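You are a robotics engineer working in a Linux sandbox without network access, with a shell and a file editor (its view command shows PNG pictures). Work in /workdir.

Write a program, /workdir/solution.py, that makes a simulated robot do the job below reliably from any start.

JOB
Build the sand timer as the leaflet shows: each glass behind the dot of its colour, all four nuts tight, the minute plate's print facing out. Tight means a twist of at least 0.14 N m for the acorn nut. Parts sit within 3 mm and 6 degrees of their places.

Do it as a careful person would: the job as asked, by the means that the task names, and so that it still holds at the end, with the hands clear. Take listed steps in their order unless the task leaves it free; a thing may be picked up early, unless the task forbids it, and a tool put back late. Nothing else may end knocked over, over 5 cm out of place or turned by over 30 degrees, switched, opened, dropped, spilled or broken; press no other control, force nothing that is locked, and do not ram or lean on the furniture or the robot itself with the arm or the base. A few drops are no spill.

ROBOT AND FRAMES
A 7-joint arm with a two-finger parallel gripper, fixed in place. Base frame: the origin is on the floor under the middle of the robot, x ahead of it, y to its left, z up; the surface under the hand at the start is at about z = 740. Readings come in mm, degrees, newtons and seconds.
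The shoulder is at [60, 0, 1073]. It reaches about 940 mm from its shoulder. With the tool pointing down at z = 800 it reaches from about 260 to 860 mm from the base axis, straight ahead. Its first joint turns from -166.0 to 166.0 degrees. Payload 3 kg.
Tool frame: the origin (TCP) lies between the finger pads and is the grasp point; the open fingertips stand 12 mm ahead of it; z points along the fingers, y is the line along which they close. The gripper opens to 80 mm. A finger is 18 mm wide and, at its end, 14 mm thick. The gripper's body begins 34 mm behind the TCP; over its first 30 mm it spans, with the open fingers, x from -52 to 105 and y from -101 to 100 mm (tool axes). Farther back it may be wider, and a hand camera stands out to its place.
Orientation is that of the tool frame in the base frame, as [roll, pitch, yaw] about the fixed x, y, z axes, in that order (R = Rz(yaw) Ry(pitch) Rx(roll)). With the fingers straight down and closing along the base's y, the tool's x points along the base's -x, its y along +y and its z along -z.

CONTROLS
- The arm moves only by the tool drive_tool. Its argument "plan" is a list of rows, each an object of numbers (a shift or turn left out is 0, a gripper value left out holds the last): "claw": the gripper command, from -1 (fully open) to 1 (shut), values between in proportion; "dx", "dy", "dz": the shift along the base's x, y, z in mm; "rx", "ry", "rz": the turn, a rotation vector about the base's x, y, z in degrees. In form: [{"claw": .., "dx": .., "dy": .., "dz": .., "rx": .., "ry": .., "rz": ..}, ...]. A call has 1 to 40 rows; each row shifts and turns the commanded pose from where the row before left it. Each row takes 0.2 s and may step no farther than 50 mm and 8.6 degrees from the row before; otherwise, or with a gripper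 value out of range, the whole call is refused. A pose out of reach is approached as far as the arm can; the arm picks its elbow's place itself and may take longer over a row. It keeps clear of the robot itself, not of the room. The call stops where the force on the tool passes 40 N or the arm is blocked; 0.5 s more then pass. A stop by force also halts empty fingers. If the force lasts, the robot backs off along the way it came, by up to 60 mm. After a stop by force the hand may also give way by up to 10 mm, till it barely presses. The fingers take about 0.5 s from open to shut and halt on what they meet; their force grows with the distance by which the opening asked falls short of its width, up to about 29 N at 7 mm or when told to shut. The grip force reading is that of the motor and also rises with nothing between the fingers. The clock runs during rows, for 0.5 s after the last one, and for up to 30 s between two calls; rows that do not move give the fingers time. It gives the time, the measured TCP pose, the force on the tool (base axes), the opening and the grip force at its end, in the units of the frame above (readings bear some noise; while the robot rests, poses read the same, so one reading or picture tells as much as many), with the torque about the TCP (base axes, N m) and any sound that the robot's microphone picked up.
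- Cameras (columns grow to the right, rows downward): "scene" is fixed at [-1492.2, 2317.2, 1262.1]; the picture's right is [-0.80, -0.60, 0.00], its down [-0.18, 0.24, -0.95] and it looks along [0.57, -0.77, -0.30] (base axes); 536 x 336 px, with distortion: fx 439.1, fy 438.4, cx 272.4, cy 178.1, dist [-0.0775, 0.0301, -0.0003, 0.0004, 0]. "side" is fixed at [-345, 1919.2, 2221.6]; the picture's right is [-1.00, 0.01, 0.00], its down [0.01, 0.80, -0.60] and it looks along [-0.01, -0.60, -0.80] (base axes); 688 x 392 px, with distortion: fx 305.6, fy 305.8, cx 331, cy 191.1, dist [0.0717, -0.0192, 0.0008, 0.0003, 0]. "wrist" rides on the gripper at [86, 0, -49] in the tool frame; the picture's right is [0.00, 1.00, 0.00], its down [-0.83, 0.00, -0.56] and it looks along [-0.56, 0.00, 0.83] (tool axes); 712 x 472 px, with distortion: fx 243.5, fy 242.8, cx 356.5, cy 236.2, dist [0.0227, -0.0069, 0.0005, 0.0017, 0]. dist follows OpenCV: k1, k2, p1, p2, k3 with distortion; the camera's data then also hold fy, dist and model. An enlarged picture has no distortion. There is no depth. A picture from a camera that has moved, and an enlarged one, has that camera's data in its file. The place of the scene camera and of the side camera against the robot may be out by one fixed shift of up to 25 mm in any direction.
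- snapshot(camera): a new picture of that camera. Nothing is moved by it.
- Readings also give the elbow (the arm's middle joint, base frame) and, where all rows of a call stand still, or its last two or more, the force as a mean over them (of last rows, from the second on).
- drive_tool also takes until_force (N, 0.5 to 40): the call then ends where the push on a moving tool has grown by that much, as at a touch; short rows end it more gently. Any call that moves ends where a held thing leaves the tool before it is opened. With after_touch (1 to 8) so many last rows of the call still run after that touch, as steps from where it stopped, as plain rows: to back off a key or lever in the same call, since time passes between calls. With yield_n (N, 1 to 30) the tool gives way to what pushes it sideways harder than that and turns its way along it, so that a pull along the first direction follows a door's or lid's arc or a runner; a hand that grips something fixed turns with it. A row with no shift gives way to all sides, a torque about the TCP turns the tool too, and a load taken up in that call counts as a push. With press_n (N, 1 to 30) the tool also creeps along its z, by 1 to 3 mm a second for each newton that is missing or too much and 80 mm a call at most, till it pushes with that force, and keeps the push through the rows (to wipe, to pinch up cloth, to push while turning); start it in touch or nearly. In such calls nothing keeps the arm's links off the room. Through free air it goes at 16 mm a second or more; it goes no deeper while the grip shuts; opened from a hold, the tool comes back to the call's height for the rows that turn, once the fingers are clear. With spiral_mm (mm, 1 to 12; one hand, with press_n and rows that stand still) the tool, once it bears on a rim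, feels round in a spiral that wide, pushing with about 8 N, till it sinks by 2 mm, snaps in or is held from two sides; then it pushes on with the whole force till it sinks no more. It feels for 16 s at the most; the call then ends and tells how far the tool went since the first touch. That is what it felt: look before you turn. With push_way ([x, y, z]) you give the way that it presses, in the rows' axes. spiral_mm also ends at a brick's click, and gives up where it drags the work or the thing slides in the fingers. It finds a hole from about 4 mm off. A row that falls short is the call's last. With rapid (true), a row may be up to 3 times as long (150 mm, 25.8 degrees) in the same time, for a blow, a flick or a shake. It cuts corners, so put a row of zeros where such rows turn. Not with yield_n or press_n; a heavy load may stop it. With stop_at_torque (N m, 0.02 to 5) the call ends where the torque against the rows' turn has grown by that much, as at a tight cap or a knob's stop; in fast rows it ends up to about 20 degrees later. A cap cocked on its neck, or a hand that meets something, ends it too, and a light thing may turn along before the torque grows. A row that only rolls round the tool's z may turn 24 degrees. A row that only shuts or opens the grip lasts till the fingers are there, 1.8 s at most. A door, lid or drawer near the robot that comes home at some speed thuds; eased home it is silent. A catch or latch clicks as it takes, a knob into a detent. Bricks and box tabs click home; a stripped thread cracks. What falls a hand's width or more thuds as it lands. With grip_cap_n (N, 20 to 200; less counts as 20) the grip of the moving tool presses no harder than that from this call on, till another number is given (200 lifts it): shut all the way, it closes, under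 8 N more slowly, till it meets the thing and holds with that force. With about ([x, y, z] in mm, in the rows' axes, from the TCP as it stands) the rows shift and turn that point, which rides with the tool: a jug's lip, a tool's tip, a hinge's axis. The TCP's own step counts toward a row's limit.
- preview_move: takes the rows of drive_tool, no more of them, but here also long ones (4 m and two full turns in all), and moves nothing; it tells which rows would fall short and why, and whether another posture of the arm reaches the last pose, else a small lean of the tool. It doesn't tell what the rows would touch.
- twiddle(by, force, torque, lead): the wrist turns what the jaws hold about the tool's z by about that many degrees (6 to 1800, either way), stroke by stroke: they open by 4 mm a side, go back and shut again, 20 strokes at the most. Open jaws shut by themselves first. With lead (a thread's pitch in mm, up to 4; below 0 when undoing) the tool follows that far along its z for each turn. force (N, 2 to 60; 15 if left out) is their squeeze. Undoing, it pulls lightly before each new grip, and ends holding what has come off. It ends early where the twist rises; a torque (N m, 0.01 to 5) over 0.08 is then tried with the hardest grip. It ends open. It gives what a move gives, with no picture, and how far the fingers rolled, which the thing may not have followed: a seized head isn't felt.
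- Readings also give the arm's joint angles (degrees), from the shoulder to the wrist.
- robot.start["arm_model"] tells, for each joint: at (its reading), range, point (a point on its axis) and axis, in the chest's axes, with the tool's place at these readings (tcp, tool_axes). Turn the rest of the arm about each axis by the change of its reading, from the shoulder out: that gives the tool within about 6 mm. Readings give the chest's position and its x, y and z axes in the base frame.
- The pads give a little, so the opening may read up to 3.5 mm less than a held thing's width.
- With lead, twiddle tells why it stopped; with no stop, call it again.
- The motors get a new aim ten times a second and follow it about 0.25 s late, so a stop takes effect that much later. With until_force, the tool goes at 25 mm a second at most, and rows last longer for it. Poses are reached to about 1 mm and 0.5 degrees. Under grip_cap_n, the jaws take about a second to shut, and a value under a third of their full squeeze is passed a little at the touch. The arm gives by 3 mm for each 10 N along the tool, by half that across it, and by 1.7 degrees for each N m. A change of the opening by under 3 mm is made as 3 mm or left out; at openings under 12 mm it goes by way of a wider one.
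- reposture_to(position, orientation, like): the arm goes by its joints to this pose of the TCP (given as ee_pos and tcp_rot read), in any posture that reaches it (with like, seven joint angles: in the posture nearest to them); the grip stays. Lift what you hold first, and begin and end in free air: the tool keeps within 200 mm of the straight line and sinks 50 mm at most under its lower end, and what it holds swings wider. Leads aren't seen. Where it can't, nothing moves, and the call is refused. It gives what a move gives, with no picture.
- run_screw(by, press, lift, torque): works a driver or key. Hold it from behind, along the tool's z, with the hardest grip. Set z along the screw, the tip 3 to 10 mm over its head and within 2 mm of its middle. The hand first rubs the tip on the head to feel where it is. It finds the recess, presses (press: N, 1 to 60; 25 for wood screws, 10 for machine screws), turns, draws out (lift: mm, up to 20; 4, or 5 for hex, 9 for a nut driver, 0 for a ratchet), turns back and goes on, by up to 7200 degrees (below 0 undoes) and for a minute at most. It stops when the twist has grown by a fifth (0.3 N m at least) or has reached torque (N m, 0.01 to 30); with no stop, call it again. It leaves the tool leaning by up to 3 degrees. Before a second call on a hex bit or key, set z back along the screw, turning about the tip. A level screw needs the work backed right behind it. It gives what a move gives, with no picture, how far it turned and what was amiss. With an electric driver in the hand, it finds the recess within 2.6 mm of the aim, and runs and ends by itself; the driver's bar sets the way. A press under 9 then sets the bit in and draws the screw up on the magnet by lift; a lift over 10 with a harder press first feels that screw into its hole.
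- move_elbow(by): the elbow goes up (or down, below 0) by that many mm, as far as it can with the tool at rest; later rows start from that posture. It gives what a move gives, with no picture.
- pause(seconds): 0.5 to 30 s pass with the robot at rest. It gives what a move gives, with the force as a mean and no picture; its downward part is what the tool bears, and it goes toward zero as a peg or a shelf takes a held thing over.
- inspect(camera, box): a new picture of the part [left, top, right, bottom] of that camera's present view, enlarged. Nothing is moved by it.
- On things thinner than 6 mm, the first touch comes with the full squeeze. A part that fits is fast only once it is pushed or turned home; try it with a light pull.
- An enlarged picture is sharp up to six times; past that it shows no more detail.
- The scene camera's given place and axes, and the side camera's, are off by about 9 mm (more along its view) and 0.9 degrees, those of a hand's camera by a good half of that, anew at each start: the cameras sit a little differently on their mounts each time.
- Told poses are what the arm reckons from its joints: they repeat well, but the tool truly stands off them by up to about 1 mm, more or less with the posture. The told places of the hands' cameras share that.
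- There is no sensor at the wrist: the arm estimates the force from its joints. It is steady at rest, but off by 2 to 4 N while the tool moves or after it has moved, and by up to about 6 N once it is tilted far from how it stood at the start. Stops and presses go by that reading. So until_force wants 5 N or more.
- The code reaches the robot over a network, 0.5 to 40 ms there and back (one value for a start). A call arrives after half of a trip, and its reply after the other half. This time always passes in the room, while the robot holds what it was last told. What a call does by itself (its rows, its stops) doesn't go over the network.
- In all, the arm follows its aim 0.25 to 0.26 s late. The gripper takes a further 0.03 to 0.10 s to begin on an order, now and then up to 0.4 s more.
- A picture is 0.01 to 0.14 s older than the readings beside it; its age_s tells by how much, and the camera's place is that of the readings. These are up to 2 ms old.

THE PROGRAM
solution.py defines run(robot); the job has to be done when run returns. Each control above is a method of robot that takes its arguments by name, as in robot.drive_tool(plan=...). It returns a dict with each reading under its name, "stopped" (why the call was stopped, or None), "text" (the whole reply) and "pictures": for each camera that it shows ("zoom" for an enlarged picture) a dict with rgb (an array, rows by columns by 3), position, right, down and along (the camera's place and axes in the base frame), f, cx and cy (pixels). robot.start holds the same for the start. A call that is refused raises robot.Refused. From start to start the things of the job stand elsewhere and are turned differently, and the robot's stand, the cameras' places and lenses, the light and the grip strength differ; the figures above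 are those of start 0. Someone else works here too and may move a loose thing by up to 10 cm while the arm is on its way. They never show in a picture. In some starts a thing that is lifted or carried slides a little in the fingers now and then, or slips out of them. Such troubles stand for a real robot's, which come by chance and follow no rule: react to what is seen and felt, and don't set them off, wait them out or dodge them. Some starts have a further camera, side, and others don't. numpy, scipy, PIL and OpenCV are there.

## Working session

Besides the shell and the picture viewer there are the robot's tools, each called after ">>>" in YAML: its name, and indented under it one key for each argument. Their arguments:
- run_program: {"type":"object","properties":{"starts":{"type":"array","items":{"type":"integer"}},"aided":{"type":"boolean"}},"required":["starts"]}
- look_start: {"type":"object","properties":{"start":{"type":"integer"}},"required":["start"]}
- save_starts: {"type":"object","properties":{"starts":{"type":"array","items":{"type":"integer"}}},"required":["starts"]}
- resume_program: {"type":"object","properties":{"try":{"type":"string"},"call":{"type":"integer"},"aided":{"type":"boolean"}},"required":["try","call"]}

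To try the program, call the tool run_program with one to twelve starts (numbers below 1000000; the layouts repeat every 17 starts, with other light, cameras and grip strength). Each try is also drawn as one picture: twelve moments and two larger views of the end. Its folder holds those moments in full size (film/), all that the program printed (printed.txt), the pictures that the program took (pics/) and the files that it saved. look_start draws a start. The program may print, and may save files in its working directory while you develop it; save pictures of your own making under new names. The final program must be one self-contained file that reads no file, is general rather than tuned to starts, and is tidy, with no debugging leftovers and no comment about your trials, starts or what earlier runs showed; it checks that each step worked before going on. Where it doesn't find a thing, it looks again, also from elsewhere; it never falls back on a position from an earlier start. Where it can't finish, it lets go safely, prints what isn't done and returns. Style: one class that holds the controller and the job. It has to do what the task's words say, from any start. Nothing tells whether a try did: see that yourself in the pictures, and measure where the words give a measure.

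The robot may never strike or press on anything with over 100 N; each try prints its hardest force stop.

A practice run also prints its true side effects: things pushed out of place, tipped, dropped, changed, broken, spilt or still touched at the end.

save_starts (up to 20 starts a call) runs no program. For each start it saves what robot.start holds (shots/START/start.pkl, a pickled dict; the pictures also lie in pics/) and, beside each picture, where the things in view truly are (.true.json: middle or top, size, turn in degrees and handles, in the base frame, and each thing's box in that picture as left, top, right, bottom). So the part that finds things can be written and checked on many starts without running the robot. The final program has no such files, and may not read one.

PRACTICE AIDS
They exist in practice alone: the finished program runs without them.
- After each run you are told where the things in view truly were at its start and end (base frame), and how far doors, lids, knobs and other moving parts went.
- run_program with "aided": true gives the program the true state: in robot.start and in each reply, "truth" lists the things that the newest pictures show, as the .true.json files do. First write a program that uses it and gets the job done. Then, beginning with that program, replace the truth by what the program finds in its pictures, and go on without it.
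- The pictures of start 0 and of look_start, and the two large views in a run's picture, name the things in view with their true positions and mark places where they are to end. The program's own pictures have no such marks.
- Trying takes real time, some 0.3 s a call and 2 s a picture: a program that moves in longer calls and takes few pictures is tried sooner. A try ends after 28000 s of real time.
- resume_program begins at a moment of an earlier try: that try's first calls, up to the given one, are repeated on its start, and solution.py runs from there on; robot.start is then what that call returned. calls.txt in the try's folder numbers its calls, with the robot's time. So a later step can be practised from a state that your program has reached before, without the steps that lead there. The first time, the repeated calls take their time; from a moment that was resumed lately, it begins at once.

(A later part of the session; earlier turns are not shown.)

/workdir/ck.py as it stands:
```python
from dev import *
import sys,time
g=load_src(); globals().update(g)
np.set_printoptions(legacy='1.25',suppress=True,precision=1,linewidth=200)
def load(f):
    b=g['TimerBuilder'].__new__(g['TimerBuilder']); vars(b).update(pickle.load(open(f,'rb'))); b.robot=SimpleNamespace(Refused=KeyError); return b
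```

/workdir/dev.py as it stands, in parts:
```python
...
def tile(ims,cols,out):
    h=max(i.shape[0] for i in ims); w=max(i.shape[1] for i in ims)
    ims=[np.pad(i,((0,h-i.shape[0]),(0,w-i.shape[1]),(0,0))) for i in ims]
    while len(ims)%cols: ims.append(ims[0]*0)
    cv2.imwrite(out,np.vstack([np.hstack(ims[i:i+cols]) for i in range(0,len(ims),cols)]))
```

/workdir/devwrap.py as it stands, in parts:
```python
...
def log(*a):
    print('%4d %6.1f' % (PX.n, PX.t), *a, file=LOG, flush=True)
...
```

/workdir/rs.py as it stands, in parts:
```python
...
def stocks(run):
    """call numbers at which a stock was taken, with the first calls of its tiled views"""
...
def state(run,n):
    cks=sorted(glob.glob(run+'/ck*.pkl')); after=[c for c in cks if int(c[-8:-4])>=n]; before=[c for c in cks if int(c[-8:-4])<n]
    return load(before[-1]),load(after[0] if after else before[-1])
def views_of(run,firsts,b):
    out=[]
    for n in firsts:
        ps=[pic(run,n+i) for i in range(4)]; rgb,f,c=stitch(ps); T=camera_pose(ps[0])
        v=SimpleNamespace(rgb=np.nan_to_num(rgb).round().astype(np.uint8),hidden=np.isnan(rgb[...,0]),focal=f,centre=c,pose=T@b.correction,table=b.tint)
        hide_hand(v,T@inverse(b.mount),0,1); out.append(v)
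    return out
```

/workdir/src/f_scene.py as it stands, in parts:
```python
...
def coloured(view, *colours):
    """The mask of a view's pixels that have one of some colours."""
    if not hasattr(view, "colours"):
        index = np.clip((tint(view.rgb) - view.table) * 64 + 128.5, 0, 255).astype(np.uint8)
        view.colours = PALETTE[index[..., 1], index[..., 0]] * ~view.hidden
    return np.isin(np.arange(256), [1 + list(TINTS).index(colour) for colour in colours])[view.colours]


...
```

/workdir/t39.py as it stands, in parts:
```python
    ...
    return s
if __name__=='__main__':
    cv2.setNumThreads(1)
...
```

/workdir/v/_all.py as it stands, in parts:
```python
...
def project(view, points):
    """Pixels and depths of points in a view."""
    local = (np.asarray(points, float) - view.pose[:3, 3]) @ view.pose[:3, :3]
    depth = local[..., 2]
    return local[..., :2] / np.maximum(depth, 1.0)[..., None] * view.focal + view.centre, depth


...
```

```bash
cd /workdir; for n in 137 139 140 144 145 146 147 154 156 157 161 162; do echo "=== $n"; sed -n '/DROP/,$p' runs/033_start$n/log.txt | grep -v -E "^ *[0-9]+ +[0-9.]+ +(seat|glass|cap|nut) |pre-err|base score|  path|carried|grip 0 -> 0|STOCK" | cut -c1-200 | head -34; done | cut -c6- | head -330
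```

```text
37
 261.0 DROP at [635.8  91.2 916.3] base [659.3  36.3 740.1]
 263.2 TROUBLE the plate has slipped out of the fingers
 263.2 -- cpu 0.5
 288.6   true plate {'centre': [662.0, 83.0, 872.0], 'yaw': -93.0, 'tilt': 90}
 330.1   true plate {'centre': [662.0, 83.0, 872.0], 'yaw': -93.0, 'tilt': 90}
 330.1 -- cpu 50.0
 330.1 TROUBLE no plate was found
 330.1 -- cpu 0.0
 381.2   true plate {'centre': [662.0, 83.0, 872.0], 'yaw': -93.0, 'tilt': 90}
 423.0   true plate {'centre': [662.0, 83.0, 872.0], 'yaw': -93.0, 'tilt': 90}
 423.0 -- cpu 47.5
 423.0 TROUBLE no plate was found
 423.0 -- cpu 0.0
 470.1   true plate {'centre': [662.0, 83.0, 872.0], 'yaw': -93.0, 'tilt': 90}
 508.1       plate ivory [762.2  87.  723.1] 0.65 LYING
 508.1   true plate {'centre': [662.0, 83.0, 872.0], 'yaw': -93.0, 'tilt': 90}
 508.1   plate axes [[0.02, -0.92, 0.4], [0.13, 0.4, 0.91], [-0.99, 0.04, 0.13]]
 508.1 -- cpu 39.9
 508.1 TROUBLE there is no way to fit a plate
 508.1 -- cpu 11.1
 561.4       plate ivory [662.4  85.  872.2] 0.94 LYING
 561.4   true plate {'centre': [662.0, 83.0, 872.0], 'yaw': -93.0, 'tilt': 90}
 561.4   plate axes [[-0.04, -1.0, 0.04], [0.01, 0.04, 1.0], [-1.0, 0.04, 0.0]]
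 561.4 -- cpu 18.7
 561.4 TAKE plate ivory [662.4  85.  872.2] LYING tilt [2.2 0.3] merit -17
 589.3   sight plate match 0.85 d [-0.3 -2.6  0.   0.   0.   0.1] TRUE-est [-0.1  0.6 -0.2] yaw -93.0 tilt 90
 590.4   sight plate match 0.82 d [ 0.1 -0.6  0.   0.  -0.   0.1] TRUE-est [-0.2  1.2 -0.2] yaw -93.0 tilt 90
 592.9   feel False short by [ 0.1 -0.2 -0. ] [ 0.1 -0.1  0.1] F [0.3, -0.8, -0.9]
 594.2   feel False short by [-0.2 -0.3 -1. ] [ 0.  -0.   0.1] F [-0.6, -1.6, 1.1]
 595.8   grip 0 -> 31.0 26.6
 596.9 -- cpu 5.8
 596.9 SET DOWN plate
 596.9   held plate match 0.63 -> 0.81 d [ 0.   0.4 -0.5  0.1 -0.7 -0.1] free 0.81 [ 0.1  0.  -0.1] TRUE-est [ 0.4  1.  -0.3] yaw -92.0 tilt 90
 604.7   feel False short by [-0.2 -0.6 -0.2] [ 0.  -0.   0.1] F [0.1, -1.8, -0.4]
39
 266.3 DROP at [689.7  60.9 839.2] base [522.2  46.4 740. ]
 268.6 TROUBLE the plate has slipped out of the fingers
 268.6 -- cpu 0.5
 291.8       plate ivory [705.1  76.7 742.2] 0.98 LYING
 291.8   true plate {'centre': [705.0, 76.0, 741.0], 'yaw': -83.0, 'tilt': 90}
 291.8   plate axes [[0.13, -0.99, 0.0], [-0.05, -0.01, 1.0], [-0.99, -0.13, -0.05]]
 291.8 -- cpu 20.5
 291.8 TAKE plate ivory [705.1  76.7 742.2] LYING tilt [20.  -2.8] merit -13
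 322.4   sight plate match 0.99 d [-0.  -0.1  0.   0.   0.   0. ] TRUE-est [-0.  -0.6 -1.2] yaw -83.0 tilt 90
 324.1   sight plate match 0.92 d [ 0.3  0.1  0.   0.  -0.  -0. ] TRUE-est [-0.3 -0.7 -1.2] yaw -83.0 tilt 90
 326.7   feel False short by [-0.1 -0.3  0.2] [ 0.2 -0.1 -0. ] F [1.8, -1.5, 1.5]
 328.3    drive_tool pos [699.7, 117.6, 756.7] F [1.3, -2.2, 1.9] gap 48.0 stopped in row 4: the force on the tool changed by as much as was aske []
 328.3   feel True short by [-0.3 -0.2 -3.4] [ 0.2 -0.2 -0. ] F [1.3, -2.2, 1.9]
 330.5   grip 48 -> 47.6 0.1
 331.4 TROUBLE the fingers missed the plate
 331.4 -- cpu 6.3
 358.4       plate ivory [720.1  78.3 741.9] 0.99 LYING
 358.4   true plate {'centre': [720.0, 78.0, 741.0], 'yaw': -93.0, 'tilt': 90}
 358.4   plate axes [[-0.05, -1.0, -0.0], [0.04, -0.0, 1.0], [-1.0, 0.05, 0.04]]
 358.4 -- cpu 22.0
 358.4 DRAG [721.2  78.  758.5] by [-25.   43.3] tilt [20.  0.]
 401.3    drive_tool pos [721.4, 78.3, 757.9] F [1.2, -1.3, 1.9] gap 0.0 stopped in row 17: the force on the tool changed by as much as was ask []
 401.3   feel True short by [-0.2 -0.3 -7.4] [ 0.1 -0.1 -0. ] F [1.2, -1.3, 1.9]
 404.2   dragged F [1.9, -5.6, 4.5]
 404.2 -- cpu 11.3
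 429.3       plate ivory [699.6 114.9 742. ] 1.00 LYING
 429.3   true plate {'centre': [700.0, 115.0, 741.0], 'yaw': -94.0, 'tilt': 90}
 429.3   plate axes [[-0.06, -1.0, -0.0], [0.02, -0.0, 1.0], [-1.0, 0.06, 0.02]]
 429.3 -- cpu 20.8
 429.3 TAKE plate ivory [699.6 114.9 742. ] LYING tilt [-0.1  1.2] merit -10
 458.8   sight plate match 1.00 d [ 0.2  0.2  0.   0.  -0.  -0. ] TRUE-est [ 0.2 -0.1 -1. ] yaw -94.0 tilt 90
 460.5   sight plate match 0.97 d [ 0.1 -0.   0.   0.  -0.   0. ] TRUE-est [ 0.  -0.1 -1. ] yaw -94.0 tilt 90
 463.1   feel False short by [-0.1  0.3  0.4] [ 0.   0.1 -0.1] F [0.5, -1.8, 2.5]
 464.4   feel False short by [-0.1  0.3 -2.4] [0.1 0.4 0. ] F [-1.4, -1.5, 6.6]
40
 267.7 DROP at [657.9  42.7 913. ] base [609.6  95.9 739.6]
 269.9 TROUBLE the plate has slipped out of the fingers
 269.9 -- cpu 0.6
 294.2       plate ivory [658.9  54.5 760.6] 0.60 LYING
 294.2   true plate {'centre': [681.0, 25.0, 741.0], 'yaw': -101.0, 'tilt': 90}
 294.2   plate axes [[-0.7, -0.25, 0.67], [0.69, 0.0, 0.72], [-0.18, 0.97, 0.17]]
 294.2 -- cpu 25.5
 294.2 TROUBLE there is no way to fit a plate
 294.2 -- cpu 1.9
 344.5   true plate {'centre': [681.0, 25.0, 741.0], 'yaw': -101.0, 'tilt': 90}
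 389.3       plate ivory [818.8 -21.2 783.4] 0.88 LYING
 389.3   true plate {'centre': [681.0, 25.0, 741.0], 'yaw': -101.0, 'tilt': 90}
 389.3   plate axes [[0.03, -1.0, -0.04], [-0.95, -0.01, -0.32], [0.32, 0.04, -0.95]]
 389.3 -- cpu 50.5
 389.3 DRAG [818.8 -21.2 797.6] by [-75.2 -27.4] tilt [0. 0.]
 428.9   feel False short by [ 0.1 -0.5  0.7] [-0.   0.1  0.1] F [1.7, -3.6, -0.6]
 428.9   dragged F [1.7, -3.6, -0.6]
 428.9 -- cpu 1.7
 456.7   true plate {'centre': [681.0, 25.0, 741.0], 'yaw': -101.0, 'tilt': 90}
 496.8       plate ivory [ 754.6 -173.4  803.7] 0.95 LYING
 496.8   true plate {'centre': [681.0, 25.0, 741.0], 'yaw': -101.0, 'tilt': 90}
 496.8   plate axes [[0.8, -0.21, -0.57], [-0.6, -0.18, -0.78], [0.07, 0.96, -0.27]]
 496.8 -- cpu 38.6
 496.8 DRAG [ 754.6 -173.4  817.9] by [-160.    0.] tilt [0. 0.]
 526.7   feel False short by [-0.1  0.3  0.7] [-0.  -0.   0.1] F [1.3, -3.5, -1.7]
 526.7   dragged F [1.3, -3.5, -1.7]
 526.7 -- cpu 1.0
 549.8   true plate {'centre': [681.0, 25.0, 741.0], 'yaw': -101.0, 'tilt': 90}
 588.3       plate ivory [822.7 -84.  775.4] 0.87 LYING
 588.3   true plate {'centre': [681.0, 25.0, 741.0], 'yaw': -101.0, 'tilt': 90}
 588.3   plate axes [[0.02, -1.0, -0.03], [-0.95, -0.01, -0.32], [0.32, 0.03, -0.95]]
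 588.3 -- cpu 40.7
 588.3 DRAG [821.6 -84.3 792. ] by [-80.   0.] tilt [-20.   0.]
 619.8   feel False short by [-0.4  0.6 -0. ] [-0.  -0.  -0.1] F [2.4, -2.8, 0.0]
44
 265.2 DROP at [568.5 -54.9 921.5] base [617.1   4.2 739.7]
 267.4 TROUBLE the plate has slipped out of the fingers
 267.4 -- cpu 0.5
 291.6       plate ivory [ 552.3 -121.3  743. ] 0.92 LYING
 291.6   true plate {'centre': [553.0, -121.0, 741.0], 'yaw': -69.0, 'tilt': 90}
 291.6   plate axes [[0.36, -0.93, -0.01], [0.03, 0.0, 1.0], [-0.93, -0.36, 0.03]]
 291.6 -- cpu 21.2
 291.6 TAKE plate ivory [ 552.3 -121.3  743. ] LYING tilt [-20.5   1.7] merit -11
 321.8   sight plate match 0.92 d [ 1.4 -1.   0.  -0.  -0.  -0.4] TRUE-est [-0.7  1.2 -2. ] yaw -69.0 tilt 90
 323.5   sight plate match 0.61 d [-0.1  0.1  0.  -0.   0.  -0.1] TRUE-est [-0.7  1.  -2. ] yaw -69.0 tilt 90
 326.1   feel False short by [ 0.2 -0.   0.1] [ 0.   0.1 -0.2] F [0.9, -0.2, 0.4]
 327.8    drive_tool pos [568.5, -160.8, 755.8] F [0.3, -0.2, 0.7] gap 47.7 stopped in row 4: the force on the tool changed by as much as was aske []
 327.8   feel True short by [ 0.   0.3 -2.1] [ 0.   0.2 -0.2] F [0.3, -0.2, 0.7]
 329.2   grip 0 -> 30.6 35.8
 330.3 -- cpu 7.0
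 330.3 SET DOWN plate
 330.3   held plate match 0.49 -> 0.95 d [-2.7  0.4  2.9  0.4  0.3 -0.2] free 0.94 [ 0.2  0.  -0.1] TRUE-est [ 1.1 -1.9  0.1] yaw -70.0 tilt 90
 343.1   feel False short by [ 0.  -1.1  0.4] [-0.   0.   0.3] F [2.5, 0.3, 2.5]
 344.8   feel False short by [ 0.  -0.9 -0.4] [-0.1  0.1  0.3] F [1.4, 1.0, 4.4]
 346.0   grip 38.6 -> 38.7 0.0
 347.5   at [599.3  40.4 868.9] False
 347.5 -- cpu 6.6
 349.2 TAKE plate ivory [599.3  40.4 868.9] LYING tilt [ 0.1 89.9] merit -12
 359.4   sight plate match 0.93 d [ 2.7 -3.2  0.   0.   0.  -0. ] TRUE-est [-4.   1.8  3.1] yaw -156.0 tilt 90
 363.0   feel False short by [-0.1  0.3  0.5] [-0.1  0.   0.1] F [4.2, 3.0, 1.7]
 363.9   grip 0 -> 2.4 36.3
 365.0 -- cpu 4.7
 365.0 INSTALL plate at [ 50.8 -57.   20.5] tilt [28.5  0. ] merit -12
 376.6   held plate match 0.79 -> 1.00 d [ 0.7 -0.4  0.4  0.  -0.  -0. ] free 1.00 [ 0.1 -0.  -0.1] TRUE-est [ 0.1 -3.2  3.2] yaw -80.0 tilt 6
 378.7   held plate match 0.95 -> 0.95 d [ 0. -0.  0.  0.  0. -0.] free 0.94 [ 0.1 -0.  -0.1] TRUE-est [ 0.1 -3.7  0.9] yaw -80.0 tilt 9
 399.6   edge 0.40 [[754.0, 805.0]]
 400.6   edge -2.00 [[754.0, 804.0]]
 402.4   grip 13 -> 13.2 0.1
 403.9 -- cpu 2.4
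45
 269.6 DROP at [753.1 -68.6 851.1] base [668.2 -18.1 739.8]
 271.9 TROUBLE the plate has slipped out of the fingers
 271.9 -- cpu 0.9
 298.4   true plate {'centre': [726.0, -63.0, 741.0], 'yaw': -96.0, 'tilt': 90}
 339.0   true plate {'centre': [726.0, -63.0, 741.0], 'yaw': -96.0, 'tilt': 90}
 339.0 -- cpu 47.3
 339.0 TROUBLE no plate was found
 339.0 -- cpu 0.0
 390.6   true plate {'centre': [726.0, -63.0, 741.0], 'yaw': -96.0, 'tilt': 90}
 431.2   true plate {'centre': [726.0, -63.0, 741.0], 'yaw': -96.0, 'tilt': 90}
 431.2 -- cpu 41.9
 431.2 TROUBLE no plate was found
 431.2 -- cpu 0.0
 480.0   true plate {'centre': [726.0, -63.0, 741.0], 'yaw': -96.0, 'tilt': 90}
 513.8   true plate {'centre': [726.0, -63.0, 741.0], 'yaw': -96.0, 'tilt': 90}
 513.8 -- cpu 34.3
 513.8 TROUBLE no plate was found
 513.8 -- cpu 0.0
 558.3   true plate {'centre': [726.0, -63.0, 741.0], 'yaw': -96.0, 'tilt': 90}
 598.8   true plate {'centre': [726.0, -63.0, 741.0], 'yaw': -96.0, 'tilt': 90}
 598.8 -- cpu 39.9
 598.8 TROUBLE no plate was found
 598.8 -- cpu 0.0
46
 269.9 DROP at [599.   18.9 850.2] base [659.6 -27.8 739.4]
 272.1 TROUBLE the plate has slipped out of the fingers
 272.1 -- cpu 1.3
 298.6       plate ivory [608.3  19.9 763.6] 0.92 LYING
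 298.6   true plate {'centre': [609.0, 20.0, 763.0], 'yaw': -72.0, 'tilt': 90}
 298.6   plate axes [[0.31, -0.95, 0.0], [0.04, 0.01, -1.0], [0.95, 0.31, 0.04]]
 298.6 -- cpu 20.9
 298.6 DRAG [592.9  69.6 780.7] by [-91.9  77.1] tilt [40.  0.]
 339.4    drive_tool pos [593.0, 69.7, 780.9] F [-0.9, -0.5, 2.9] gap 0.0 stopped in row 17: the force on the tool changed by as much as was ask []
 339.4   feel True short by [-0.1 -0.1 -8.2] [-0.1  0.2  0.1] F [-0.9, -0.5, 2.9]
 344.5   dragged F [-0.7, -0.6, 1.4]
 344.5 -- cpu 11.9
 370.1       plate ivory [591.8  51.9 764. ] 0.90 LYING
 370.1   true plate {'centre': [593.0, 52.0, 763.0], 'yaw': -52.0, 'tilt': 90}
 370.1   plate axes [[0.62, -0.79, 0.01], [0.03, 0.02, -1.0], [0.79, 0.62, 0.04]]
 370.1 -- cpu 21.9
 370.1 DRAG [591.3  54.  781.2] by [-80.   0.] tilt [40.  0.]
 410.6    drive_tool pos [591.5, 54.5, 781.1] F [-1.0, -0.4, 2.7] gap 0.0 stopped in row 17: the force on the tool changed by as much as was ask []
 410.6   feel True short by [-0.2 -0.5 -7.9] [ 0.1  0.1 -0.1] F [-1.0, -0.4, 2.7]
 414.6   dragged F [-1.4, 0.4, 0.2]
 414.6 -- cpu 11.5
 440.1       plate ivory [543.2  41.5 741.5] 0.98 LYING
 440.1   true plate {'centre': [543.0, 41.0, 741.0], 'yaw': -74.0, 'tilt': 90}
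 440.1   plate axes [[0.27, -0.96, 0.0], [0.02, 0.0, -1.0], [0.96, 0.27, 0.02]]
 440.1 -- cpu 20.7
 440.1 TAKE plate ivory [543.2  41.5 741.5] LYING tilt [-0.1  1. ] merit -11
 471.9   sight plate match 0.93 d [-0.3 -0.6  0.  -0.   0.  -0. ] TRUE-est [ 0.1  0.1 -0.5] yaw -74.0 tilt 90
 473.6   sight plate match 1.00 d [ 0.2 -0.6  0.   0.  -0.  -0. ] TRUE-est [-0.1  0.6 -0.5] yaw -74.0 tilt 90
 476.2   feel False short by [-0.5  0.1 -0.6] [ 0.1  0.  -0.1] F [0.4, -0.1, -0.1]
 477.2    drive_tool pos [532.4, 78.6, 754.0] F [0.6, -0.2, -0.1] gap 48.4 stopped in row 3: the force on the tool changed by as much as was aske []
 477.2   feel True short by [-0.3  0.2 -3.9] [ 0.1 -0.1 -0.1] F [0.6, -0.2, -0.1]
 478.7   grip 0 -> 30.8 40.0
 479.8 -- cpu 4.0
 479.8 SET DOWN plate
47
 261.7 DROP at [725.6  84.5 795.4] base [432.7  48.4 740.3]
 264.0 TROUBLE the plate has slipped out of the fingers
 264.0 -- cpu 0.5
 289.9       plate ivory [786.2  99.  761. ] 0.88 
 289.9   true plate {'centre': [785.0, 101.0, 761.0], 'yaw': -89.0, 'tilt': 0}
 289.9   plate axes [[0.01, -1.0, 0.0], [1.0, 0.01, 0.0], [0.0, 0.0, 1.0]]
 329.3       plate ivory [786.2  99.1 761. ] 0.91 
 329.3   true plate {'centre': [785.0, 101.0, 761.0], 'yaw': -89.0, 'tilt': 0}
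 329.3   plate axes [[0.01, -1.0, 0.0], [1.0, 0.01, 0.0], [0.0, 0.0, 1.0]]
 329.3 -- cpu 34.1
 329.3 TAKE plate ivory [786.2  99.1 761. ] upright tilt [24.3 13. ] merit -23
 351.7   sight plate match 0.87 d [-0.2 -0.   0.   0.   0.   0. ] TRUE-est [-1.  2. -0.] yaw -89.0 tilt 0
 353.4   sight plate match 0.93 d [-0.5 -0.1  0.   0.   0.  -0.1] TRUE-est [-0.5  2.1 -0. ] yaw -89.0 tilt 0
 356.1   feel False short by [0.1 0.3 0.5] [ 0.1 -0.1 -0. ] F [-0.3, 0.6, -0.6]
 357.1   grip 0 -> 2.3 22.3
 358.2 -- cpu 1.3
 358.2 INSTALL plate at [ 50.8 -57.   20.5] tilt [18.5  0. ] merit -10
 363.2   held plate match 0.48 -> 1.00 d [ 0.  -0.6  0.   0.   0.  -0.1] free 1.00 [ 0.1 -0.  -0.1] TRUE-est [-0.3  1.3 -2.6] yaw -11.0 tilt 10
 365.5   held plate match 0.82 -> 1.00 d [ 0.   0.4  0.  -0.1 -0.   0.2] free 1.00 [ 0.   0.  -0.1] TRUE-est [-0.4  1.  -2. ] yaw -11.0 tilt 10
 386.6   edge -0.20 [[754.0, 802.0]]
 387.6   edge -2.60 [[754.0, 801.0]]
 389.5   grip 13 -> 13.3 0.0
 391.1 -- cpu 1.9
 393.0 PUSH
 397.2   check plate 0.97 1 48 sway -0.2 TRUE-est [45.4 -7.8  5.6] yaw -11.0 tilt 6
 409.0   feel False short by [-0.4  0.3  0. ] [ 0.1 -0.2 -0.1] F [0.0, 1.3, 0.8]
 415.5   feel False short by [-1.4 -0.6 -0.3] [-0.  -0.1 -0. ] F [1.9, 0.3, -1.0]
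 417.1 -- cpu 0.9
 419.4 PUSH
 424.7   check plate 0.97 0 0 sway -0.5 TRUE-est [-1.5  1.3 -0.4] yaw -11.0 tilt 1
 424.7 -- cpu 0.8
54
 264.2 DROP at [634.8  91.  916.9] base [658.3  37.  740. ]
 266.6 TROUBLE the plate has slipped out of the fingers
 266.6 -- cpu 0.6
 289.6   true plate {'centre': [671.0, 85.0, 872.0], 'yaw': -92.0, 'tilt': 90}
 331.1       plate ivory [669.4  79.6 850.4] 0.61 LYING
 331.1   true plate {'centre': [671.0, 85.0, 872.0], 'yaw': -92.0, 'tilt': 90}
 331.1   plate axes [[-0.07, -0.84, -0.54], [-0.14, -0.53, 0.84], [-0.99, 0.13, -0.08]]
 331.1 -- cpu 48.0
 331.1 TROUBLE there is no way to fit a plate
 331.1 -- cpu 1.7
 382.8   true plate {'centre': [671.0, 85.0, 872.0], 'yaw': -92.0, 'tilt': 90}
 425.1   true plate {'centre': [671.0, 85.0, 872.0], 'yaw': -92.0, 'tilt': 90}
 425.1 -- cpu 46.7
 425.1 TROUBLE no plate was found
 425.1 -- cpu 0.0
 474.7   true plate {'centre': [671.0, 85.0, 872.0], 'yaw': -92.0, 'tilt': 90}
 512.1   true plate {'centre': [671.0, 85.0, 872.0], 'yaw': -92.0, 'tilt': 90}
 512.1 -- cpu 39.3
 512.1 TROUBLE no plate was found
 512.1 -- cpu 0.0
 557.0   true plate {'centre': [671.0, 85.0, 872.0], 'yaw': -92.0, 'tilt': 90}
 596.3       plate ivory [ 825.5 -126.8  764. ] 0.81 LYING
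 596.3   true plate {'centre': [671.0, 85.0, 872.0], 'yaw': -92.0, 'tilt': 90}
 596.3   plate axes [[-0.05, -1.0, 0.01], [-0.97, 0.04, -0.22], [0.22, -0.03, -0.97]]
 596.3 -- cpu 45.2
 596.3 DRAG [ 825.5 -126.8  778.2] by [-80.   0.] tilt [0. 0.]
 632.3    drive_tool pos [826.3, -126.9, 785.6] F [-1.3, -1.0, 1.3] gap 0.0 stopped in row 14: the force on the tool changed by as much as was ask []
 632.3   feel True short by [ -0.8   0.1 -15.4] [ 0.2  0.2 -0.1] F [-1.3, -1.0, 1.3]
 636.2   dragged F [0.5, -1.5, 0.3]
 636.2 -- cpu 0.9
 660.7   true plate {'centre': [671.0, 85.0, 872.0], 'yaw': -92.0, 'tilt': 90}
 701.2       plate ivory [671.2  86.3 867.1] 0.69 LYING
 701.2   true plate {'centre': [671.0, 85.0, 872.0], 'yaw': -92.0, 'tilt': 90}
 701.2   plate axes [[-0.02, -0.99, -0.16], [-0.11, -0.16, 0.98], [-0.99, 0.04, -0.11]]
56
 262.8 DROP at [717.5  71.3 837.9] base [522.3  46.9 739.8]
 265.0 TROUBLE the plate has slipped out of the fingers
 265.0 -- cpu 0.4
 288.8       plate ivory [701.   90.4 741.9] 1.00 LYING
 288.8   true plate {'centre': [701.0, 90.0, 741.0], 'yaw': -98.0, 'tilt': 90}
 288.8   plate axes [[-0.15, -0.99, -0.0], [-0.03, 0.0, 1.0], [-0.99, 0.15, -0.03]]
 288.8 -- cpu 24.3
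 288.8 TAKE plate ivory [701.   90.4 741.9] LYING tilt [-0.1 -1.8] merit -16
 322.7   sight plate match 0.98 d [ 0.3 -0.4  0.   0.   0.  -0. ] TRUE-est [-0.3  0.  -0.9] yaw -98.0 tilt 90
 324.4   sight plate match 0.95 d [ 0.1 -0.   0.   0.   0.  -0. ] TRUE-est [-0.3  0.  -0.9] yaw -98.0 tilt 90
 327.0   feel False short by [ 0.1 -0.6  0.1] [ 0.1 -0.1 -0. ] F [-1.0, 2.5, -0.2]
 328.5    drive_tool pos [706.8, 129.7, 753.2] F [-1.8, 1.1, 1.1] gap 48.0 stopped in row 4: the force on the tool changed by as much as was aske []
 328.5   feel True short by [ 0.  -0.1 -2.5] [ 0.  -0.2 -0. ] F [-1.8, 1.1, 1.1]
 329.9   grip 0 -> 30.9 29.2
 331.1 -- cpu 6.2
 331.1 SET DOWN plate
 331.1   held plate match 0.95 -> 0.99 d [-0.  -0.2  0.3  0.1 -0.   0. ] free 0.99 [-0.  0.  0.] TRUE-est [-0.2  0.1 -0.8] yaw -98.0 tilt 90
 341.6   feel False short by [-0.1 -0.4  1.1] [-0.3  0.2  0.3] F [-0.6, 1.1, 0.0]
 343.4    drive_tool pos [482.0, 82.0, 883.6] F [-0.5, 2.2, 2.0] gap 30.9 stopped in row 6: the force on the tool changed by as much as was aske []
 343.4   feel True short by [-0.6 -0.4 -3.7] [-0.3  0.3  0.3] F [-0.5, 2.2, 2.0]
 344.4   grip 38.9 -> 38.9 0.1
 345.9   at [492.3  43.3 872. ] False
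 345.9 -- cpu 4.7
 347.6 TAKE plate ivory [492.3  43.3 872. ] LYING tilt [-0.1 89.6] merit -10
 357.3   sight plate match 0.94 d [-0.6 -0.8  0.   0.   0.   0.2] TRUE-est [0.3 0.5 0. ] yaw -75.0 tilt 90
 361.0   feel False short by [-0.7  0.3  0. ] [-0.  -0.1  0. ] F [-0.3, 2.6, 0.7]
 361.9   grip 0 -> 2.1 28.8
 363.0 -- cpu 5.1
 363.0 INSTALL plate at [ 50.8 -57.   20.5] tilt [28.6  0. ] merit -10
 371.0   held plate match 0.63 -> 1.00 d [ 0.  -0.4  0.   0.1  0.  -0.2] free 1.00 [ 0.1 -0.  -0.1] TRUE-est [-0.  -0.5 -0.8] yaw -15.0 tilt 7
 373.3   held plate match 0.62 -> 0.94 d [ 0.   0.8  0.   0.  -0.  -0.1] free 0.94 [ 0.1  0.  -0.1] TRUE-est [-0.5  0.1 -0.6] yaw -15.0 tilt 7
 394.3   edge -0.40 [[754.0, 799.0]]
 395.3   edge -3.00 [[754.0, 799.0]]
 397.2   grip 13 -> 13.1 0.1
57
 326.1 DROP at [552.4  43.8 886.8] base [608.9  96.  740.4]
 328.3 TROUBLE the plate has slipped out of the fingers
 328.3 -- cpu 1.6
 351.7       plate ivory [556.5  51.  778.9] 0.91 
 351.7   true plate {'centre': [556.0, 51.0, 777.0], 'yaw': -89.0, 'tilt': 17}
 351.7   plate axes [[0.01, -1.0, 0.04], [0.95, -0.0, -0.32], [0.32, 0.04, 0.95]]
 351.7 -- cpu 21.3
 351.7 TROUBLE there is no way to fit a plate
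 351.7 -- cpu 13.1
 405.8       plate ivory [556.4  51.  778.9] 0.91 
 405.8   true plate {'centre': [556.0, 51.0, 777.0], 'yaw': -89.0, 'tilt': 17}
 405.8   plate axes [[0.01, -1.0, 0.04], [0.95, -0.0, -0.31], [0.31, 0.04, 0.95]]
 405.8 -- cpu 20.5
 405.8 TROUBLE there is no way to fit a plate
 405.8 -- cpu 10.3
 460.4       plate ivory [556.5  51.1 778.7] 0.90 
 460.4   true plate {'centre': [556.0, 51.0, 777.0], 'yaw': -89.0, 'tilt': 17}
 460.4   plate axes [[0.01, -1.0, 0.04], [0.94, -0.0, -0.33], [0.33, 0.04, 0.94]]
 460.4 -- cpu 18.2
 460.4 TROUBLE there is no way to fit a plate
 460.4 -- cpu 9.2
61
 267.4 DROP at [721.3 -58.8 791.5] base [617.8   4.1 740. ]
 269.6 TROUBLE the plate has slipped out of the fingers
 269.6 -- cpu 0.5
 293.3       plate ivory [750.6 -56.3 761.1] 0.89 
 293.3   true plate {'centre': [748.0, -56.0, 761.0], 'yaw': -87.0, 'tilt': 8}
 293.3   plate axes [[0.06, -1.0, 0.0], [1.0, 0.06, 0.0], [0.0, 0.0, 1.0]]
```

```bash
cd /workdir && cat > t41.py <<'EOF'
from rs import *
def truth(run):
    return [eval(l[l.index('{'):]) for l in open(run+'/log.txt') if 'true plate {' in l]
if __name__=='__main__':
  ims=[]
  for n in (137,154,140,145,157,162):
    run='runs/033_start%d'%n
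    drop=[int(l.split()[0]) for l in open(run+'/log.txt') if 'DROP' in l][0]
    k,firsts=[s for s in stocks(run) if s[0]>drop][0]; b0,b=state(run,k); vs=views_of(run,firsts,b)
    c=np.array(truth(run)[-1]['centre'])
    for v in vs[:6]:
        px,d=project(v,c); r=int(110*v.focal/d)
        im=v.rgb[...,::-1].copy(); 
        M=np.array([[130/r,0,130-px[0]*130/r],[0,130/r,130-px[1]*130/r]]); m=im.copy(); m[coloured(v,'ivory')]=(0,255,0); m[coloured(v,'steel')]=(255,200,100)
        ims.append(cv2.warpAffine(im,M,(260,260)))
  tile(ims,6,'v/m.png')
EOF
python t41.py
```

```text
(no output)
```

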